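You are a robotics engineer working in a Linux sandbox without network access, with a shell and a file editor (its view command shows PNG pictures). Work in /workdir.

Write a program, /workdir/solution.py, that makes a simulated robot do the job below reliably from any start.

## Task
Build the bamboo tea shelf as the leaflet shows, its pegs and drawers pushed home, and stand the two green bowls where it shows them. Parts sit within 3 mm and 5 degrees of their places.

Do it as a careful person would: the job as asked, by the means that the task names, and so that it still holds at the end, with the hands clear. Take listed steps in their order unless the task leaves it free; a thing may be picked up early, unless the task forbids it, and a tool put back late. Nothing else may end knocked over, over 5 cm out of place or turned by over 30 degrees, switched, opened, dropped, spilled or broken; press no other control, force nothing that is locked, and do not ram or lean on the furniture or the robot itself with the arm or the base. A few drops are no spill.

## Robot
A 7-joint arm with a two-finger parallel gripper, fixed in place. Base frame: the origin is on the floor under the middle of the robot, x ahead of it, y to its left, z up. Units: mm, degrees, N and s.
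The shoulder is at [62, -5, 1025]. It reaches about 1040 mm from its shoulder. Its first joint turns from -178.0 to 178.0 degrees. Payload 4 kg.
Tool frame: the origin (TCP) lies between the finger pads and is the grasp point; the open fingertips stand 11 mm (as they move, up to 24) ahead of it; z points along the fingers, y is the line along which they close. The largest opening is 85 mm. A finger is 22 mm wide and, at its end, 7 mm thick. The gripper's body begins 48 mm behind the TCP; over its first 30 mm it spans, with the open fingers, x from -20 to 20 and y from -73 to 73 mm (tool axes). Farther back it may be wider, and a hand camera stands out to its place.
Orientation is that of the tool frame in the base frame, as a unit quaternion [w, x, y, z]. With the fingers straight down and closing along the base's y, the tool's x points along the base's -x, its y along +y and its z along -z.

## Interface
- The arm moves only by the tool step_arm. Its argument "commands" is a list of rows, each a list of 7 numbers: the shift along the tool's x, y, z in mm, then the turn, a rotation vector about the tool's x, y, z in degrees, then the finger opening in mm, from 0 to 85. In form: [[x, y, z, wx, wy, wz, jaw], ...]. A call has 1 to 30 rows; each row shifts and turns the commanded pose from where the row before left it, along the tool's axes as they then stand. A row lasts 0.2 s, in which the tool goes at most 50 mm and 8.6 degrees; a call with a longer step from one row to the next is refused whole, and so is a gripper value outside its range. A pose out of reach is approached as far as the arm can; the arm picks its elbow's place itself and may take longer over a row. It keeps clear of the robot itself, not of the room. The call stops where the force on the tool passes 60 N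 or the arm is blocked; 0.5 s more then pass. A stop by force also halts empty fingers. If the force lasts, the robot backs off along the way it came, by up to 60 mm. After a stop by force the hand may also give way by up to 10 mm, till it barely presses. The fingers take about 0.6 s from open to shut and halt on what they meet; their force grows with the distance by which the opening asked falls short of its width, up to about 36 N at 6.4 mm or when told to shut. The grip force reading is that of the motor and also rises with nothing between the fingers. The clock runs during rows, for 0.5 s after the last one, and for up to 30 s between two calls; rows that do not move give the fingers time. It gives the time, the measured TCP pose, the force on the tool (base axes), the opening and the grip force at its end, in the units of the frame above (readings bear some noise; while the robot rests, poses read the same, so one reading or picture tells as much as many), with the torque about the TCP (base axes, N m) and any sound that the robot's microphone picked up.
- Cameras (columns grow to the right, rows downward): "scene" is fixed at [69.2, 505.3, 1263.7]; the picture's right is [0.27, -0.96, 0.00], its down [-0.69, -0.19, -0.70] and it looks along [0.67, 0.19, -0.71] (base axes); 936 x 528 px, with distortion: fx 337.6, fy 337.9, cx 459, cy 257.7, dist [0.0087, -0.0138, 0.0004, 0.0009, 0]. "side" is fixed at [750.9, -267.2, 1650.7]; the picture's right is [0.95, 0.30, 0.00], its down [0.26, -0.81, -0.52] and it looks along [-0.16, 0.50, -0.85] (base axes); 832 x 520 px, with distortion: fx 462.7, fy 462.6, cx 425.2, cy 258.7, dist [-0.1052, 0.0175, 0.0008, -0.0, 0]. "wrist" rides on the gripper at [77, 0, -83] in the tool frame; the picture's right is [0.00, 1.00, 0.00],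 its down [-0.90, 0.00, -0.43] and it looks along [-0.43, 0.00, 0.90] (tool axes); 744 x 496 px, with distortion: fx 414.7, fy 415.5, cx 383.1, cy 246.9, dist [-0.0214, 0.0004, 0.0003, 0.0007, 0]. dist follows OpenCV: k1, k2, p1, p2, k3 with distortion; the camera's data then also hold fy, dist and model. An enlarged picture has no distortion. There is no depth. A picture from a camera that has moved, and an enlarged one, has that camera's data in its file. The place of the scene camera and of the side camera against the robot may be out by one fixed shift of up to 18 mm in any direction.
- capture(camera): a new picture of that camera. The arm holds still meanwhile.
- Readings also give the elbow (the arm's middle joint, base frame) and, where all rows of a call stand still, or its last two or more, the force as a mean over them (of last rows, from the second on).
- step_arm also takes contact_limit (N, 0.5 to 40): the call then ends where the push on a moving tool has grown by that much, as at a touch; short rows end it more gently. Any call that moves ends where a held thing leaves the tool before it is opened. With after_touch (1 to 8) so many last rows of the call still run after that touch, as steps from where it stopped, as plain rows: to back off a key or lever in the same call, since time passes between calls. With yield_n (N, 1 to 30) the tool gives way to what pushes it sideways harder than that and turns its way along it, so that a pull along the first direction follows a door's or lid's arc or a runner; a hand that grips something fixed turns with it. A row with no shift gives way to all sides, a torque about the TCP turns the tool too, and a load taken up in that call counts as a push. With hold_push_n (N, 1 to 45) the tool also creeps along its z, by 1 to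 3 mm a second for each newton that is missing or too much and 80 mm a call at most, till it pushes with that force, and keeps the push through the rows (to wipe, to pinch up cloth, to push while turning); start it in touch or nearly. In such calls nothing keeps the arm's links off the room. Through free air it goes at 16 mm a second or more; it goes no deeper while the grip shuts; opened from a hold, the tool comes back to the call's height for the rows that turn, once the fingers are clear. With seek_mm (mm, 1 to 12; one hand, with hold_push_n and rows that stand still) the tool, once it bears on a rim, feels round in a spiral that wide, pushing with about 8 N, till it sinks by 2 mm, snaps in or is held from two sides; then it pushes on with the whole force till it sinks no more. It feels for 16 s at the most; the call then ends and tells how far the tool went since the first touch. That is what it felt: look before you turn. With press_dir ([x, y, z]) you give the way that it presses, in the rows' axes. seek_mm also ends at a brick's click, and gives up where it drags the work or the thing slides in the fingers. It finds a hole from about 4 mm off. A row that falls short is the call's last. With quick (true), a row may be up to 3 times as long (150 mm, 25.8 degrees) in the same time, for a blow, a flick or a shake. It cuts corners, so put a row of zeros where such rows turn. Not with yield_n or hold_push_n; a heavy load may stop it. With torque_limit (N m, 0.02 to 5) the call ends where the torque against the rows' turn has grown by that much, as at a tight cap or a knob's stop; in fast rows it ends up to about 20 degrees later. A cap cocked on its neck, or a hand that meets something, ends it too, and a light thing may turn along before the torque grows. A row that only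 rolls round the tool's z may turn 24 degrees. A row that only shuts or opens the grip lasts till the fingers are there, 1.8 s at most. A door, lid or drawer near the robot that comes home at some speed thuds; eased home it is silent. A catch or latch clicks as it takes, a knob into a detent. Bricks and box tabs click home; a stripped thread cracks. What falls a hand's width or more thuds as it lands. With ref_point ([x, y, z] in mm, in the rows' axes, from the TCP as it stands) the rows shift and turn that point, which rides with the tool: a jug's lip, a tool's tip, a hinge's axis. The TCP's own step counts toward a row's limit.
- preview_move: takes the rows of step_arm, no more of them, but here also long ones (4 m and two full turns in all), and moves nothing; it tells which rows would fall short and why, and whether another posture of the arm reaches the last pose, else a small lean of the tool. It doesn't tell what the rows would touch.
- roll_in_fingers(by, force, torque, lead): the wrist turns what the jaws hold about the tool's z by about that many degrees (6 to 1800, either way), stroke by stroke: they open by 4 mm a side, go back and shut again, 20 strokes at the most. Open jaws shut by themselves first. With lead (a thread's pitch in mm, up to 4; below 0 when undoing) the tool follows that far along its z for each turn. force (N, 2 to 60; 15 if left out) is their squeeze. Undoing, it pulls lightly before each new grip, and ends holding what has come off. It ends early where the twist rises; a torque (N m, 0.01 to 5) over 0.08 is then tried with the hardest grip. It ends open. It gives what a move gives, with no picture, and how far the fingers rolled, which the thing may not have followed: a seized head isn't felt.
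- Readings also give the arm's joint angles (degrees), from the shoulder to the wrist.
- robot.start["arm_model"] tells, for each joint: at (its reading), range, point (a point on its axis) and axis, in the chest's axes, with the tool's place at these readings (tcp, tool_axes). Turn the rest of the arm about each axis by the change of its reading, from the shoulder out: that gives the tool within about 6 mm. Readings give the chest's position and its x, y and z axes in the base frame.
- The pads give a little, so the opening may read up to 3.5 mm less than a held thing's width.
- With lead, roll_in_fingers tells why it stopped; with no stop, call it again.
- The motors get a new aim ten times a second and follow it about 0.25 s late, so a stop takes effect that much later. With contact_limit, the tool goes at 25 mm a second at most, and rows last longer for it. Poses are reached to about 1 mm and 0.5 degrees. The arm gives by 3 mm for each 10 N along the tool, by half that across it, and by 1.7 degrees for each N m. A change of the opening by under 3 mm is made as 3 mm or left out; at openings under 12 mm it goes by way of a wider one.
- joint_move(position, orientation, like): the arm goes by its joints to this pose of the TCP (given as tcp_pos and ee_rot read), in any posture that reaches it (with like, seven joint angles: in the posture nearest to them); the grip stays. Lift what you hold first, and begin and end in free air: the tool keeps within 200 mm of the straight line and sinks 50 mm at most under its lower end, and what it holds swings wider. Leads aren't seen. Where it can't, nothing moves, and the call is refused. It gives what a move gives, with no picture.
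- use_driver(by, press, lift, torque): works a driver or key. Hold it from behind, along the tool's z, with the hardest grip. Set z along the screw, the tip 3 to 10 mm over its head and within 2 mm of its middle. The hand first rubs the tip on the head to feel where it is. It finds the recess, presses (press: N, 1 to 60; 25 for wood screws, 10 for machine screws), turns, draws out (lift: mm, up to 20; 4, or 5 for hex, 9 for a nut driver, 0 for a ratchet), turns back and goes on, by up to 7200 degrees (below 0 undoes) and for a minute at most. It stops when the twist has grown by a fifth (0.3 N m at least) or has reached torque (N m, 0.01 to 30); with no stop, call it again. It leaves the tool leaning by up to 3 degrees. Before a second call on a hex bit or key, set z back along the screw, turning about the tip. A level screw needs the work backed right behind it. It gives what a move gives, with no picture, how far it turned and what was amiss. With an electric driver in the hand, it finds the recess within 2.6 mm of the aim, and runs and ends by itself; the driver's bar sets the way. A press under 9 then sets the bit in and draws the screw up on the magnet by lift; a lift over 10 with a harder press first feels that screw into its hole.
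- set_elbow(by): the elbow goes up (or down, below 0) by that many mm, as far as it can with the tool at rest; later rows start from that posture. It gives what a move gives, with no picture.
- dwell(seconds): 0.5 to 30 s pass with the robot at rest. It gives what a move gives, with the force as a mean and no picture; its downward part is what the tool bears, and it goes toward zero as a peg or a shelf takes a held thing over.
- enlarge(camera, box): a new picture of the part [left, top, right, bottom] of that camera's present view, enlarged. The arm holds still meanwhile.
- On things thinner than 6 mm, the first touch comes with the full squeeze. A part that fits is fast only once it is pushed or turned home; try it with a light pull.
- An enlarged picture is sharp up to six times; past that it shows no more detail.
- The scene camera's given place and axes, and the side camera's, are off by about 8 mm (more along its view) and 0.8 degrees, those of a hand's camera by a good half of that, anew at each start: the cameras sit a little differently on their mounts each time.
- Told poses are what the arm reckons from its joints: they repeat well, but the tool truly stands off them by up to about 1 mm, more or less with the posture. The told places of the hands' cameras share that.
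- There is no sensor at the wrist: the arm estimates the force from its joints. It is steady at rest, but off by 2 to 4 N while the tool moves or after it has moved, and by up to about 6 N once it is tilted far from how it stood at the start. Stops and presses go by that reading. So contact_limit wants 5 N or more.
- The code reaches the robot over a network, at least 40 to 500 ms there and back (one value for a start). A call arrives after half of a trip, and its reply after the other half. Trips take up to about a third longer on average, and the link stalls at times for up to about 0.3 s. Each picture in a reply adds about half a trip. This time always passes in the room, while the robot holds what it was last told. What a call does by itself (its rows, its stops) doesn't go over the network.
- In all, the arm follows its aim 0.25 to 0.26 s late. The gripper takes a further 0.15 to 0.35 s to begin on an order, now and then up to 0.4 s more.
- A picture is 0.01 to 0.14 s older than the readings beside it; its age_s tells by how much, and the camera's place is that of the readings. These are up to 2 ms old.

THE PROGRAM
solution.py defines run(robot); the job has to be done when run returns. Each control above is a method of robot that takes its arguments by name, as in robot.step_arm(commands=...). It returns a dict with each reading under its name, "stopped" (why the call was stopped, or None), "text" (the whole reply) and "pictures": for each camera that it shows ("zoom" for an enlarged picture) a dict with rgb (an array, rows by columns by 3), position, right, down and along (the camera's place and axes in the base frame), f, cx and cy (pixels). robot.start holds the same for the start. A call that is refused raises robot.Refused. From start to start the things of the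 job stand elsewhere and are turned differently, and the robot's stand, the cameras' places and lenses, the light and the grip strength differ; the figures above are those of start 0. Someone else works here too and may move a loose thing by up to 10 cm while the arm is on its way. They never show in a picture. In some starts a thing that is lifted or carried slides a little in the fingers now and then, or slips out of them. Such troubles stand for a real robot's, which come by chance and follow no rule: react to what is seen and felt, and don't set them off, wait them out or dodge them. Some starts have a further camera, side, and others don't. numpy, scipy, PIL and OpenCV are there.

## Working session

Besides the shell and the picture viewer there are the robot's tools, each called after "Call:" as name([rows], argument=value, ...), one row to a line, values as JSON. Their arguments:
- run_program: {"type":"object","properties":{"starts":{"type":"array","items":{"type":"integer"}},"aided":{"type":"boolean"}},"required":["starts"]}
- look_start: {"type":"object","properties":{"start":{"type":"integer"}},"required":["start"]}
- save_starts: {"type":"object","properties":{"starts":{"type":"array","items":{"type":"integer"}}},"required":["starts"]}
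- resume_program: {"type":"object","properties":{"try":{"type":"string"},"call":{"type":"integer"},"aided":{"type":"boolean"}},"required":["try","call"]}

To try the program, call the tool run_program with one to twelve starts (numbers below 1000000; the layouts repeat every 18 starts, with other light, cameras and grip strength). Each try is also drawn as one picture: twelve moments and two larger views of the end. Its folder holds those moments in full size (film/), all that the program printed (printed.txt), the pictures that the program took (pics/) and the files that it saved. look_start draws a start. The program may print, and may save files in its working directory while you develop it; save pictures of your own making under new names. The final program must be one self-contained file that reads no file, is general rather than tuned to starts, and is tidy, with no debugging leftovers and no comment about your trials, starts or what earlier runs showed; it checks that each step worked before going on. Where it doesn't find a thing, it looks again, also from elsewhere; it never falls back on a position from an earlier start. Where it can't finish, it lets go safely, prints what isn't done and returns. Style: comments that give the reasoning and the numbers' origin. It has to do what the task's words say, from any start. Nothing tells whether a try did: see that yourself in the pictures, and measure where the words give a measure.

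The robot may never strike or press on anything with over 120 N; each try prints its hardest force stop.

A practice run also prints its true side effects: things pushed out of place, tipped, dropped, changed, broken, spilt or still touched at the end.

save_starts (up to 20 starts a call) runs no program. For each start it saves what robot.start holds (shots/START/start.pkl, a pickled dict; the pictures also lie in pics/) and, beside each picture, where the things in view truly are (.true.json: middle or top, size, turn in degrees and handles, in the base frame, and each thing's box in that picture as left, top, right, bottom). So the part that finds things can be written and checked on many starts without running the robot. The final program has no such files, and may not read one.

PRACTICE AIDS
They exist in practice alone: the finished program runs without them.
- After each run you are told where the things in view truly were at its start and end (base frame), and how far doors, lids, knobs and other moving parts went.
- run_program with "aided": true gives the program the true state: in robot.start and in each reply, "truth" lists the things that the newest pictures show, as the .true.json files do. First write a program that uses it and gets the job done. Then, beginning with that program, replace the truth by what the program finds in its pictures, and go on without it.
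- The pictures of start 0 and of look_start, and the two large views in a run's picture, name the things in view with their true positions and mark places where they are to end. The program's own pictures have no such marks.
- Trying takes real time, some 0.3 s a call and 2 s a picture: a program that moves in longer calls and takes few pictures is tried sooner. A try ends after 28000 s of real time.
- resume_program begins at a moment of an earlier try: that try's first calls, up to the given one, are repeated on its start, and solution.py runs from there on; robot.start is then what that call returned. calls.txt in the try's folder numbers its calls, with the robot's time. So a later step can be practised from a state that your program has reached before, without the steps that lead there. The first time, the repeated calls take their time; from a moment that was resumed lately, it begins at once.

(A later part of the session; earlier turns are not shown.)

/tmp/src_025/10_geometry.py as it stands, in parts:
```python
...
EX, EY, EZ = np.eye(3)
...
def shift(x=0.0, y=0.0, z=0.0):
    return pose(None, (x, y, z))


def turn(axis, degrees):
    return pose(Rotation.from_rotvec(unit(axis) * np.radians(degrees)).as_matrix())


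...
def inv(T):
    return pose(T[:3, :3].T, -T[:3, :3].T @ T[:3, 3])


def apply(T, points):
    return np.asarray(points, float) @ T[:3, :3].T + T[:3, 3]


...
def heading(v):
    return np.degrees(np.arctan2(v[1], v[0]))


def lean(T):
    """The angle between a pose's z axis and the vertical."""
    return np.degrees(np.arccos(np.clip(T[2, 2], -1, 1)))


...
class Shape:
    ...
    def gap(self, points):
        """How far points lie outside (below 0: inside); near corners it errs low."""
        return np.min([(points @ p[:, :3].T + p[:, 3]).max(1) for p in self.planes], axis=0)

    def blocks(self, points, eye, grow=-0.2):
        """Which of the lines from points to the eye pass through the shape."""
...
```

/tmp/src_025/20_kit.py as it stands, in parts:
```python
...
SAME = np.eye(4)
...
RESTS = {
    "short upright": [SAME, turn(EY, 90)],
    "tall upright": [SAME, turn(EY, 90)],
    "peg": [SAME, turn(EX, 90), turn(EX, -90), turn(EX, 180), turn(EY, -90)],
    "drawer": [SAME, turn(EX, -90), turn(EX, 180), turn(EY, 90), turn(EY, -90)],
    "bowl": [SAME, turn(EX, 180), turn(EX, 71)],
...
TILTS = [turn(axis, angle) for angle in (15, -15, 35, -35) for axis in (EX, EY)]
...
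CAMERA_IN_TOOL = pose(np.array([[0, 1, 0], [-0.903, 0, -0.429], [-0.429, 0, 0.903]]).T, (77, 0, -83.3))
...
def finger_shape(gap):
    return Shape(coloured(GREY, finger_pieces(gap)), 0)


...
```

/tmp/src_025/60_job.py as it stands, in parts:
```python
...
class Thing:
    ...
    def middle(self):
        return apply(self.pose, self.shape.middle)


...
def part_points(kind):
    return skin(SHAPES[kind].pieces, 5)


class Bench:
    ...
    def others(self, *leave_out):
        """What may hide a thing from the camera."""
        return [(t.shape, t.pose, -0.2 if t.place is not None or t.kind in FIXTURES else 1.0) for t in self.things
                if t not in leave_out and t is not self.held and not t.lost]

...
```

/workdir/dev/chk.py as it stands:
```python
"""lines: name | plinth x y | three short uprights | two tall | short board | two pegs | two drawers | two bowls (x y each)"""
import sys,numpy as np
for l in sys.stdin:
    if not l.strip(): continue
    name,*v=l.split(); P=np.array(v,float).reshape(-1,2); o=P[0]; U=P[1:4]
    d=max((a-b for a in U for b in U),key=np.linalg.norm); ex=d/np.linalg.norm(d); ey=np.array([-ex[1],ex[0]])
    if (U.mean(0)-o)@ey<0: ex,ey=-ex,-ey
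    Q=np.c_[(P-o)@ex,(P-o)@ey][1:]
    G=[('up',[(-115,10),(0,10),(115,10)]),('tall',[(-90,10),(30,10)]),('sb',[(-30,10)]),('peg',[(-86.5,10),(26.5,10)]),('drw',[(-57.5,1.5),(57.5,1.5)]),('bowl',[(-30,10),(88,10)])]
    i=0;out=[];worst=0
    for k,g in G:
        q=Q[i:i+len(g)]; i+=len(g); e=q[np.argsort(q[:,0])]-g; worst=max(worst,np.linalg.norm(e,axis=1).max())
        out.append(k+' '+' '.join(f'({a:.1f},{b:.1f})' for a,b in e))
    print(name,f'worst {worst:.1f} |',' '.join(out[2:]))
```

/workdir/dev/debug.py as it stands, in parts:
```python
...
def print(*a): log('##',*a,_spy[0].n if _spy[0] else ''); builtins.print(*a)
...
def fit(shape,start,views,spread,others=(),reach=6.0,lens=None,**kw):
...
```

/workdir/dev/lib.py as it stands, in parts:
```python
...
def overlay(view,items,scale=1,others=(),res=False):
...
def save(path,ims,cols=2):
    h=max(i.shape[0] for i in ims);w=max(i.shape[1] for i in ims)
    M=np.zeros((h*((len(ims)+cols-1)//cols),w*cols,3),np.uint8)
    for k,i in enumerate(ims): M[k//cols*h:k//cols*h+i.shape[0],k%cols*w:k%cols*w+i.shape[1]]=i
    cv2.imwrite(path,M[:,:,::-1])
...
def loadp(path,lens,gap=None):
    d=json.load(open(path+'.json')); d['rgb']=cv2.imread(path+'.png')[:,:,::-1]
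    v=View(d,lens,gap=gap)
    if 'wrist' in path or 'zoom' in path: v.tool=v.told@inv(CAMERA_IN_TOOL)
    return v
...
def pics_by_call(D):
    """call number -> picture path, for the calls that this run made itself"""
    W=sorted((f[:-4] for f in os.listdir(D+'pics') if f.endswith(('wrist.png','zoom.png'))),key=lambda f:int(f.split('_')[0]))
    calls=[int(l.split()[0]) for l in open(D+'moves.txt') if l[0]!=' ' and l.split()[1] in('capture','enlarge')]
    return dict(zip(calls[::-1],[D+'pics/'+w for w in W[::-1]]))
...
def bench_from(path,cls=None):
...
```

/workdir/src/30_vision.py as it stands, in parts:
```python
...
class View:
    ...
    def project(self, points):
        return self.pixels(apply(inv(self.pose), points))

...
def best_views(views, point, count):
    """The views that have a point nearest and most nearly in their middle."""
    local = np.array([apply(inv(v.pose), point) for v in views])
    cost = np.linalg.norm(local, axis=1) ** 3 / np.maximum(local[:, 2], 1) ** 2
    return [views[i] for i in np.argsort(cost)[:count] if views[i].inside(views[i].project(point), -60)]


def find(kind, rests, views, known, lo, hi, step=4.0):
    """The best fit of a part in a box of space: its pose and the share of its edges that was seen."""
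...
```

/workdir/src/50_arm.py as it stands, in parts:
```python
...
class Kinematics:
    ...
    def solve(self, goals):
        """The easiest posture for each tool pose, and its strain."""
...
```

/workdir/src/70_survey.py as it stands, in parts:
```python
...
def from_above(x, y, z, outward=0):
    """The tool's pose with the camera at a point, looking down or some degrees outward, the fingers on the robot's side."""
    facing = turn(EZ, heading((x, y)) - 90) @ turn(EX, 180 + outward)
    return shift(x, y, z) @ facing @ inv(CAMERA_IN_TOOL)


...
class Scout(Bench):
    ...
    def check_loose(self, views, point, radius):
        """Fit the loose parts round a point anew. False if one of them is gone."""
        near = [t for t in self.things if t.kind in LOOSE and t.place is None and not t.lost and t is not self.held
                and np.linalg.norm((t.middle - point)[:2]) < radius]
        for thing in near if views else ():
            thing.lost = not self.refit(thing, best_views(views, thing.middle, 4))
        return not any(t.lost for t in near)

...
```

View /tmp/m.png

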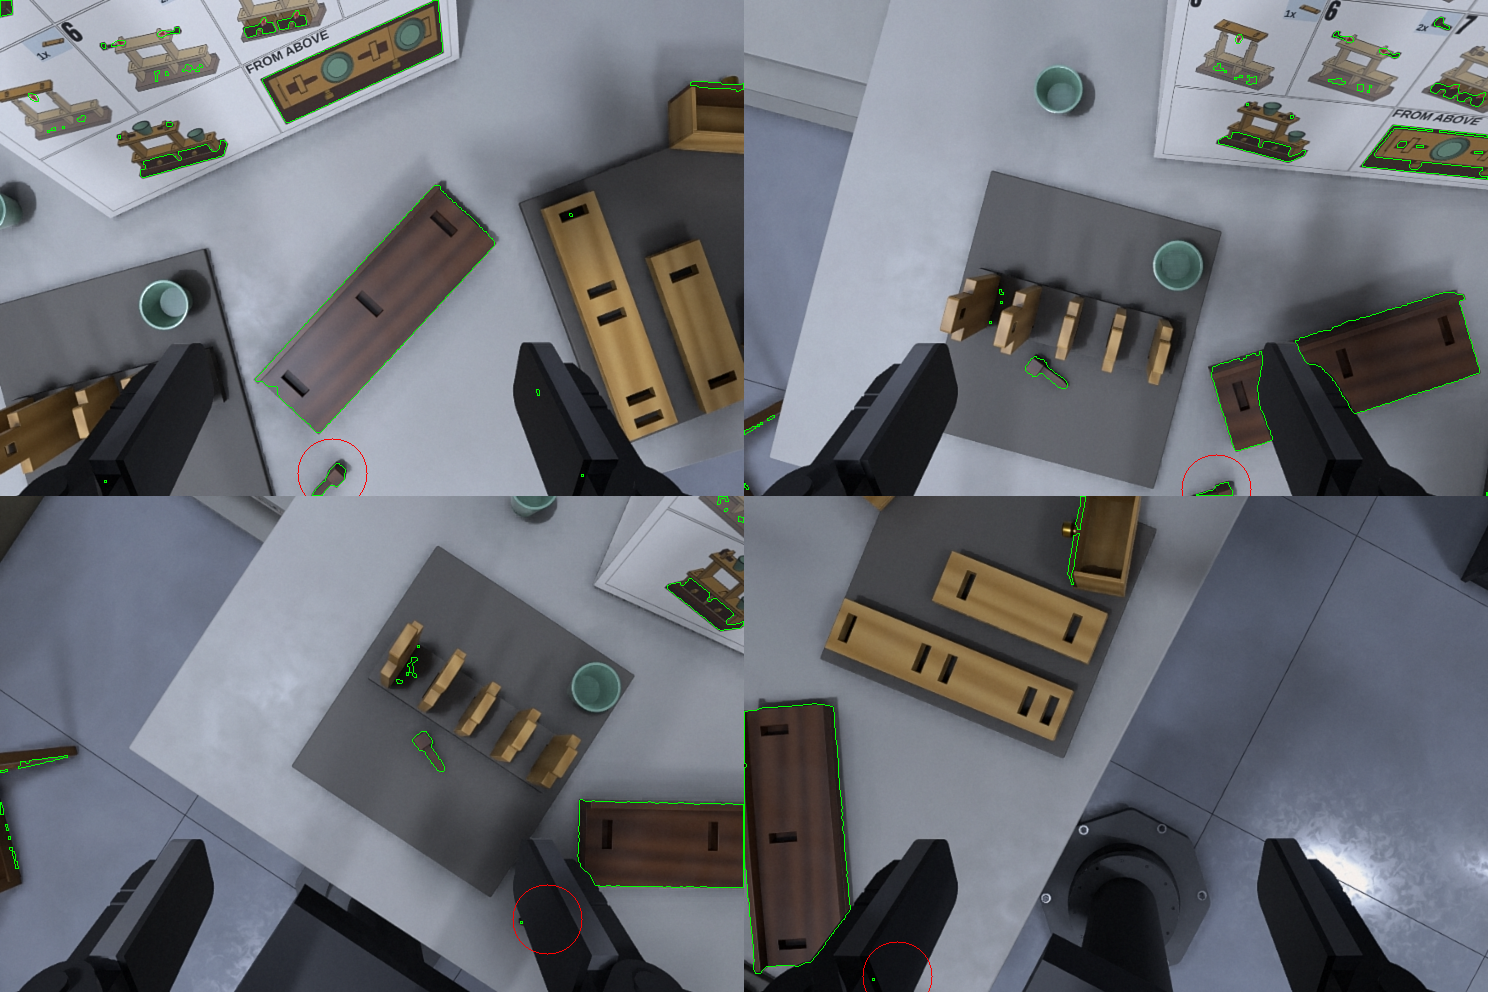

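```bash
cd /workdir; cat > /tmp/cov.py <<'EOF'
exec(open('/workdir/dev/lib.py').read())
B=bench_from('/workdir/runs/027_start22/state0.pkl'); B.things=[]; K=B.arm.kinematics
print(K.folded,K.stretched)
def cover(tools,mid):
    A,R=np.meshgrid(np.arange(-75,76,7.5),np.arange(200,1001,50)); P=np.c_[(R*np.cos(np.radians(A+mid))).ravel(),(R*np.sin(np.radians(A+mid))).ravel(),np.full(A.size,740.)]
    n=np.zeros(len(P),int); ok=[]
    for T in tools:
        s=K.solve([T])[1][0]; ok.append(round(float(s),1))
        if not s<3: continue
        cam=T@CAMERA_IN_TOOL; L=apply(inv(cam),P)
        seen=(np.abs(L[:,:2])<L[:,2:]*(0.83,0.53)).all(1)&(np.linalg.norm(L,axis=1)<640)
        seen&=~finger_shape(85).blocks(apply(inv(T),P),CAMERA_IN_TOOL[:3,3],4)
        n+=seen
    print('mid',mid,ok)
    for r,row in zip(R[:,0],n.reshape(A.shape)): print(r,''.join(str(min(v,9)) for v in row))
def st(stations,mid): return [from_above(*apply(turn(EZ,mid+a),(r,0,1190)),o) for a,r,o in stations]
old=[(a,r,0) for a,r in ((15, 420), (48, 420), (47, 560), (38, 700), (13, 700), (-13, 700), (-38, 700), (-47, 560), (-48, 420), (-15, 420))]
new=[(15,490,-18),(45,490,-18),(50,560,0),(39,700,10),(13,700,10),(-13,700,10),(-39,700,10),(-50,560,0),(-45,490,-18),(-15,490,-18)]
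for mid in (-15,35):
    first=st([(a-mid,540,0) for a in (-40,-15,15,40)],mid)
    cover(first+st(old,mid),mid); cover(first+st(new,mid),mid); cover(st(new,mid),mid)
EOF
python3 /tmp/cov.py > /tmp/o.txt; head -1 /tmp/o.txt; grep mid /tmp/o.txt; tail -n +2 /tmp/o.txt | grep -v mid | split -l 17 - /tmp/cv_; paste /tmp/cv_a[a-f] | sed -E 's/\t[0-9]+ /  /g'
```

```text
244.49308311015852 735.185934812415
mid -15 [0.0, 0.0, 0.0, 0.0, inf, 2.9, 0.0, 0.0, 0.0, 0.0, 0.0, 0.0, 1.5, inf]
mid -15 [0.0, 0.0, 0.0, 0.0, 0.0, 0.0, 0.0, 0.0, 0.0, 0.0, 0.0, 0.0, 0.0, 0.0]
mid -15 [0.0, 0.0, 0.0, 0.0, 0.0, 0.0, 0.0, 0.0, 0.0, 0.0]
mid 35 [0.0, 0.0, 0.0, 0.0, 2.1, 0.7, 0.0, 0.0, 0.0, 0.0, 0.0, 0.0, inf, inf]
mid 35 [0.0, 0.0, 0.0, 0.0, 0.0, 0.0, 0.0, 0.0, 0.0, 0.0, 0.0, 0.0, 0.0, 0.0]
mid 35 [0.0, 0.0, 0.0, 0.0, 0.0, 0.0, 0.0, 0.0, 0.0, 0.0]
200 011111100000001111110  222333344444443333222  222333344444443333222  000000000111112211110  222333344444443333222  222333344444443333222
250 111111111101111111111  111222233323332222111  111222233323332222111  000000011112222222111  111222233323332222111  111222233323332222111
300 111111110000011111111  111122223222322221111  111122223222322221111  000000000111122211111  111122223222322221111  111122223222322221111
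350 022333322222224444331  122344445444545554332  122233323222323332221  233333332333224322220  344455555444434332221  122233323222323332221
400 022233312211213443331  133345545655545654442  133334433444334433331  133223312332223322220  255446645665444433331  133334433444334433331
450 112223323332323443321  133335445655544654441  133334333444333433331  123223322333333333311  255446444655443433331  133334333444333433331
500 112334544353445454321  123335445555544554431  123334333444333433321  113333543454445444311  235445444655433433321  123334333444333433321
550 233445555656766655443  233445566656876655443  222333344323443333222  334556566656665554222  445667677645664443222  222333344323443333222
600 223345555454566654443  222345456555665654343  221233234222432332122  333455566454655543222  443566567444643432122  221233234222432332122
650 223344555354566554433  212243446334655453323  211132224101422231112  333454556454655542222  433464557323633331112  211132224101422231112
700 222344566555666554433  111233443333345443322  111122221101122221111  344465567645554442222  333354453323233221111  111122221101122221111
750 122334455444555544332  122334455444555544332  122223333222333322221  344445565444444322221  344445565444444322221  122223333222333322221
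800 012323343333444423211  112233343333444432212  112123332222233321211  123324453233244312210  223234453233244321211  112123332222233321211
850 011112232232233211110  101112222232223211101  101112222222222211101  111122232222233211110  201122222222223211101  101112222222222211101
900 001112222222222211100  001112222222222211100  001112222222222211100  001112222222222211100  001112222222222211100  001112222222222211100
950 001100121121121001100  001111222222222111100  001111222222222111100  001100121121121001100  001111222222222111100  001111222222222111100
1000 000000000101000000000  001111221222122111100  001111221222122111100  000000000101000000000  001111221222122111100  001111221222122111100
```

```bash
cd /workdir; python3 - <<'EOF'
s=open('/tmp/cov.py').read()
s=s[:s.index('old=')]+'''
a=[(a,470,-15) for a in (0,26,52)]+[(54,600,0)]+[(a,700,8) for a in (40,20,0,-20,-40)]+[(-54,600,0)]+[(a,470,-15) for a in (-52,-26)]
b=[(a,470,-15) for a in (-48,-16,16,48)]+[(a,590,0) for a in (52,26,0,-26,-52)]+[(a,710,8) for a in (-39,-13,13,39)]
c=[(a,460,-15) for a in (-48,-16,16,48)]+[(a,580,0) for a in (50,17,-17,-50)]+[(a,700,6) for a in (-42,-21,0,21,42)]
for mid in (-15,35):
    for x in (a,b,c): cover(st(x,mid),mid)
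'''
open('/tmp/cov.py','w').write(s)
EOF
python3 /tmp/cov.py > /tmp/o.txt; grep mid /tmp/o.txt; tail -n +2 /tmp/o.txt | grep -v mid | split -l 17 - /tmp/cv_; paste /tmp/cv_a[a-c] | sed -E 's/\t[0-9]+ /  /g'
```

```text
mid -15 [0.1, 0.1, 0.0, 0.0, 0.0, 0.0, 0.0, 0.0, 0.0, 0.0, 0.0, 0.0]
mid -15 [0.0, 0.0, 0.1, 0.0, 0.0, 0.0, 0.0, 0.0, 0.0, 0.0, 0.0, 0.0, 0.0]
mid -15 [0.0, 0.1, 0.2, 0.1, 0.0, 0.0, 0.0, 0.0, 0.0, 0.0, 0.0, 0.0, 0.0]
mid 35 [0.0, 0.0, 0.0, 0.0, 0.0, 0.0, 0.0, 0.0, 0.0, 0.0, 0.1, 0.1]
mid 35 [0.1, 0.1, 0.0, 0.0, 0.0, 0.0, 0.0, 0.0, 0.0, 0.0, 0.0, 0.0, 0.0]
mid 35 [0.2, 0.2, 0.0, 0.0, 0.0, 0.0, 0.0, 0.0, 0.0, 0.0, 0.0, 0.0, 0.0]
200 233344445555544443332  222333344444443333222  223333344444443333322
250 112223333333333322211  111222223222322222111  111222223222322222111
300 111222332232233222111  111122222222222221111  111122222222222221111
350 112222332333233222211  111122223222322221111  112333234323432333211
400 333444444454444444333  233345555656555543332  133335544565445533331
450 233444444454444444332  233335445555544533332  233334444565444433332
500 233343344454443343332  133334445454544433331  123333444444444333321
550 133444545545545444331  122345346535643543221  112445556656655544211
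600 212332541434145233212  222445556555655544222  211344446434644443112
650 111122431111134221111  112243444434444342211  111233435333534332111
700 111122321111123221111  111233443333344332111  111233533434335332111
750 122233333333333332221  122334455454554433221  122244454555454442221
800 122233333333333332221  112334444454444433211  122234454454454432221
850 111123333232333321111  111123333343333321111  121123332353233321121
900 001122333232333221100  101112222222222211101  001122232232232221100
950 001112232232232211100  001111222222222111100  001112232232232211100
1000 001112232232232211100  001111221222122111100  001112232232232211100
```

```bash
cd /workdir; cat > /tmp/t.py <<'EOF'
exec(open('/workdir/dev/lib.py').read())
D='/workdir/runs/027_start22/'; P=pics_by_call(D); ims=[]
for stf,end in (('state0.pkl',63),('state_i404.pkl',427),('state_i436.pkl',458)):
    B=bench_from(D+stf); th=[t for t in B.things if t.kind=='peg' and t.middle[1]<-400][0]; th.lost=True
    V=[loadp(P[c],B.arm.lens,85) for c in sorted(P) if c<=end][-4:]
    B.check_loose(V,th.middle,250)
    lo,hi=np.r_[th.middle[:2]-190,B.table],np.r_[th.middle[:2]+190,B.table]
    for tilt,(low,high) in itertools.product([SAME]+TILTS[:2],((0,25),(25,165))):
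        T,s=find('peg',[tilt@r for r in RESTS['peg']],V,B.others(),lo+low*EZ,hi+high*EZ)
        if T is not None:
            deep=min(th.shape.gap(apply(inv(T)@t.pose,part_points(t.kind))).min() for t in B.things if t.kind=='drawer')
            print(end,low,np.round(apply(T,th.shape.middle)),round(lean(T)),round(s,2),'deep',round(deep,1))
            if s>0.5 and len(ims)<4:
                v=best_views(V,T[:3,3],1)[0]; im=overlay(v,[(th.shape,T)],3,B.others()); x,y=np.int32(v.project(T[:3,3])*3); ims.append(im[max(y-200,0):y+200,max(x-300,0):x+300])
save('/tmp/m.png',ims,2)
D='/workdir/runs/027_start38/'; P=pics_by_call(D)
B=bench_from(D+'state_i471.pkl'); th=[t for t in B.things if t.kind=='drawer' and t.place is None][0]; th.lost=True
V=[loadp(P[c],B.arm.lens,85) for c in sorted(P) if c<=492][-4:]
lo,hi=np.r_[th.middle[:2]-190,B.table],np.r_[th.middle[:2]+190,B.table+25]
T,s=find('drawer',RESTS['drawer'],V,B.others(),lo,hi); print(np.round(apply(T,th.shape.middle)),heading(T[:3,0]),lean(T),s)
pv=th.shape.middle*(1,0,1)
for ax in (None,EX,EY,EZ):
    S=T if ax is None else T@shift(*pv)@turn(ax,180)@shift(*-pv)
    F,s,n=fit(th.shape,S,V,[8]*3+[400/th.shape.radius]*3,B.others(),6); print(ax,np.round(apply(F,th.shape.middle)),round(lean(F)),round(s,2),n,(s-.5)*n,apply(F,th.shape.corners)[:,2].min()-B.table)
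EOF
python3 /tmp/t.py; grep -E 'fit30[0-7]' runs/027_start38/log.txt
```

```text
63 0 [ 296. -515.  764.] 79 0.5 deep -4.2
63 25 [ 296. -515.  763.] 79 0.5 deep -4.5
63 0 [ 291. -515.  769.] 170 0.44 deep -4.8
63 25 [ 293. -515.  770.] 171 0.5 deep -4.8
63 0 [ 294. -515.  762.] 81 0.51 deep -4.8
63 25 [ 295. -520.  776.] 91 0.4 deep -1.5
427 0 [ 294. -516.  758.] 94 0.37 deep -4.0
427 25 [ 294. -515.  770.] 175 0.54 deep -4.5
427 0 [ 296. -515.  758.] 91 0.46 deep -4.9
427 25 [ 295. -518.  772.] 162 0.53 deep -2.4
427 0 [ 294. -515.  770.] 170 0.55 deep -5.2
427 25 [ 294. -520.  771.] 96 0.49 deep -1.7
458 0 [ 299. -513.  752.] 93 0.42 deep -5.3
458 25 [ 294. -515.  771.] 175 0.57 deep -4.3
458 0 [ 289. -518.  766.] 104 0.43 deep -6.0
458 25 [ 294. -515.  770.] 170 0.55 deep -4.8
458 0 [ 290. -518.  760.] 100 0.41 deep -4.2
458 25 [ 294. -515.  771.] 175 0.58 deep -4.3
[ 689. -651.  748.] 39.65070742250298 3.9122482568785912 0.8516078242835508
None [ 689. -650.  748.] 4 0.85 1439 505.547578022955 -6.251681406103671
[1. 0. 0.] [ 679. -637.  750.] 173 0.84 1028 346.75574782481885 -6.827288721859418
[0. 1. 0.] [ 689. -650.  748.] 172 0.84 931 312.4493181574143 -7.694627326278464
[0. 0. 1.] [ 679. -637.  749.] 0 0.84 1505 517.1232685693036 -4.187670246602238
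   fit300 fitted drawer at [ 682.8 -643.2  726.7] moved [ 0.   0.5  7.1 -3.3  1.5 -0.5] share 0.53 n 871 pic 495
   fit301 fitted drawer at [ 684.3 -641.9  727.7] moved [ 2.  -0.5 -7.8 -3.6 -0.6  0.1] share 0.62 n 869 pic 495
   fit302 fitted drawer at [ 679.4 -644.6  740.2] moved [-3.5  0.8 -3.5 -3.4  2.4 -0.4] share 0.48 n 863 pic 495
   fit303 fitted drawer at [ 683.8 -642.8  727.7] moved [-1.  -0.4  0.  -0.  -0.   0. ] share 0.62 n 870 pic 498
   fit304 fitted drawer at [ 684.2 -644.3  715. ] moved [-1.6 -1.8  3.3 -3.2 -0.1 -0.1] share 0.35 n 688 pic 498
   fit305 fitted drawer at [ 683.7 -643.5  722.7] moved [-1.5 -0.8  3.   0.4 -0.3 -0.5] share 0.44 n 864 pic 498
   fit306 fitted drawer at [ 682.7 -643.5  735.4] moved [-2.3 -0.2 -0.2 -0.2  1.9 -0.2] share 0.44 n 858 pic 498
   fit307 fitted drawer at [ 683.3 -642.9  741.6] moved [-1.5 -0.1 -2.1 -0.2  0.  -0.1] share 0.44 n 740 pic 498
```

View /tmp/m.png

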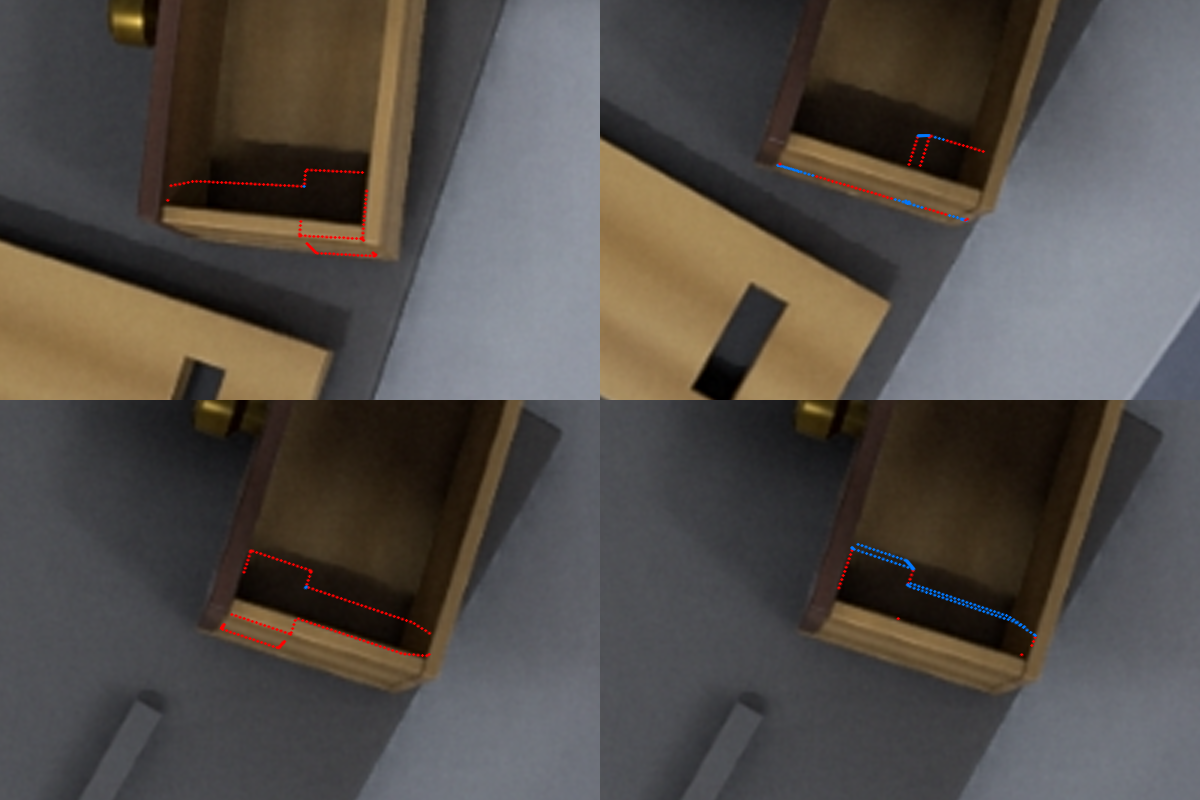

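```bash
cd /workdir; python3 -c "
import json,glob
f=sorted(glob.glob('shots/0/pics/*.true.json'))[0]; d=json.load(open(f)); print(str(d)[:500])"; for s in 026_start18 026_start19 026_start21 027_start24 027_start25 027_start31; do echo $s; grep -E 'STEP 1[12]|MEASURE bowl|way_left \[' runs/$s/log.txt | awk '/STEP 11/,0' | cut -c1-70 | tr '\n' ';' | sed 's/  */ /g'; echo; done; python3 dev/chk.py <<'EOF'
24 532 415 451 497 539 423 627 349 562 404 471 482 517 443 473 480 561 405 490 453 577 380 608 366 516 443
25 510 -244 520 -359 520 -244 521 -129 521 -274 522 -154 522 -214 522 -157 521 -271 512 -186 512 -302 521 -331 522 -215
31 463 -223 501 -332 445 -109 473 -221 481 -249 451 -133 466 -191 480 -246 452 -136 451 -167 479 -278 494 -305 466 -191
EOF
```

```text
{'time_s': 0.0, 'things': [{'name': 'shelf plinth', 'centre': [503.0, 373.0, 745.0], 'size': [276.0, 90.0, 30.0], 'yaw': -25.0, 'tilt': 0, 'foot_top_z': [730.0, 760.0], 'box': [532, 246, 644, 373]}, {'name': 'short upright', 'centre': [260.0, 571.0, 770.0], 'size': [10.0, 56.0, 62.0], 'yaw': -45.0, 'tilt': 0, 'foot_top_z': [739.0, 801.0], 'box': [443, 369, 468, 417]}, {'name': 'short upright', 'centre': [293.0, 539.0, 770.0], 'size': [10.0, 56.0, 62.0], 'yaw': -45.0, 'tilt': 0, 'foot_top_z': [73
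026_start18
STEP 11 bowl 542 t 484; way_left [-0.2 -1. 0.8 0.1 -0.2 0.5] F [-0.3 0.5 4.1]; MEASURE bowl [ 0.3 1.8 0.4 -0.1 0.1 0. ];STEP 12 bowl 595 t 531; way_left [ 0.6 -0.8 0.4 0.1 0.1 0.2] F [-1.8 1.8 1. ]; MEASURE bowl [-0.6 -1. 0.6 -0.2 -0. 0.2]; MEASURE bowl [ 0.4 2. 0.6 0.2 -0.1 0. ]; MEASURE bowl [-0.8 -0.7 0.9 0.4 0.5 0.4];
026_start19
STEP 11 bowl 761 t 749; way_left [-0.7 0.5 -0.1 -0.3 0. -0.2] F [0.4 0.5 4. ]; MEASURE bowl [ 0.2 0.3 0.3 -0.1 0.2 0. ];STEP 12 bowl 798 t 777; way_left [-0.6 0.6 2.9 0.1 0.3 0.6] F [-0.5 -0.2 1.5]; MEASURE bowl [-1.3 1.8 0.6 0.4 -0. -0. ]; MEASURE bowl [ 0.3 0.5 0.3 0.4 -0.2 -0.1]; MEASURE bowl None;STEP 12 bowl 860 t 825; MEASURE bowl [-1.3 1.8 0.5 0.4 0. -0.1]; MEASURE bowl [ 0.3 0.4 0.4 0.3 -0.2 -0. ]; MEASURE bowl [-1.3 1.7 0.7 0.6 0.5 -0.4];
026_start21
STEP 11 bowl 642 t 646; way_left [ 0.3 0.2 1.1 0. -0.1 0.2] F [-1.2 -1.6 3.7]; MEASURE bowl [-0.7 -0.1 0.3 0.2 0.2 -0.3];STEP 12 bowl 679 t 676; way_left [-0.3 1. 0.4 -0.2 0.3 0.2] F [ 3.4 -0.6 4.9]; MEASURE bowl [-0.4 1.1 0.4 0.3 0.1 -0.5]; MEASURE bowl [-0.4 0.1 0.6 0.8 -0.4 0.1]; MEASURE bowl [-0.6 0.9 0.7 -0. 0.5 0. ];
027_start24
STEP 11 bowl 521 t 467;STEP 11 bowl 554 t 493; way_left [ 0.5 -0.3 0.3 -0.1 -0.7 -0.2] F [ 0.2 -1.3 2.5]; MEASURE bowl [ 0.5 0.7 0.2 0.3 0.4 -0.3];STEP 12 bowl 591 t 525; way_left [-0.6 -0.4 0.6 0.1 0.3 0.4] F [ 0.2 -1. 4.1]; MEASURE bowl [-0.8 0.1 0.4 0.5 0.1 -0.4]; MEASURE bowl [ 0.9 0.9 0.4 0.4 -0.4 0.1]; MEASURE bowl [-0.7 0.2 0.5 0.7 0.5 0. ];
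027_start25
STEP 11 bowl 587 t 516; way_left [ 0.3 0.4 1.3 -0.3 -0.2 -0.3] F [0.9 2.3 4.5]; MEASURE bowl [-1.1 -0. 0.1 0.2 0.3 0. ];STEP 12 bowl 624 t 544; way_left [ 0.8 0.2 0.6 -0. -0.2 0.8] F [0.2 1.2 5.4]; MEASURE bowl [ 1.2 -0. 0.3 0.1 -0.1 0.1]; MEASURE bowl [-0.9 0. 0.3 0.3 -0.3 -0. ]; MEASURE bowl [ 1.1 -0. 0.5 0.3 0.3 -0.3];
027_start31
STEP 11 bowl 579 t 514; way_left [-0.4 0.5 1.3 0.2 -0.1 1. ] F [1.5 0.3 2. ]; MEASURE bowl [-1.4 -0. 0.2 0.3 0.1 -0. ];STEP 12 bowl 617 t 543; way_left [ 0.3 1. 1. 0.4 -0.1 -0. ] F [ 0.9 -0.2 6. ]; MEASURE bowl [-0.2 0. 0.4 0.1 0. 0.1]; MEASURE bowl [-1.2 -0.1 0.3 0.1 -0.3 -0. ]; MEASURE bowl [-0.4 0.1 0.6 0.4 0.6 -0.4];
24 worst 2.4 | sb (0.5,1.8) peg (-0.5,1.8) (2.1,1.0) drw (0.9,0.6) (-0.5,0.7) bowl (-0.3,1.1) (1.7,1.4)
25 worst 2.1 | sb (-0.1,1.9) peg (-0.6,1.6) (0.5,1.1) drw (-0.5,0.2) (0.5,0.8) bowl (0.9,1.9) (-1.0,1.4)
31 worst 1.2 | sb (-0.3,0.7) peg (-0.6,0.5) (-0.1,0.9) drw (0.3,0.5) (-0.3,0.6) bowl (-0.3,0.7) (-0.9,0.1)
```

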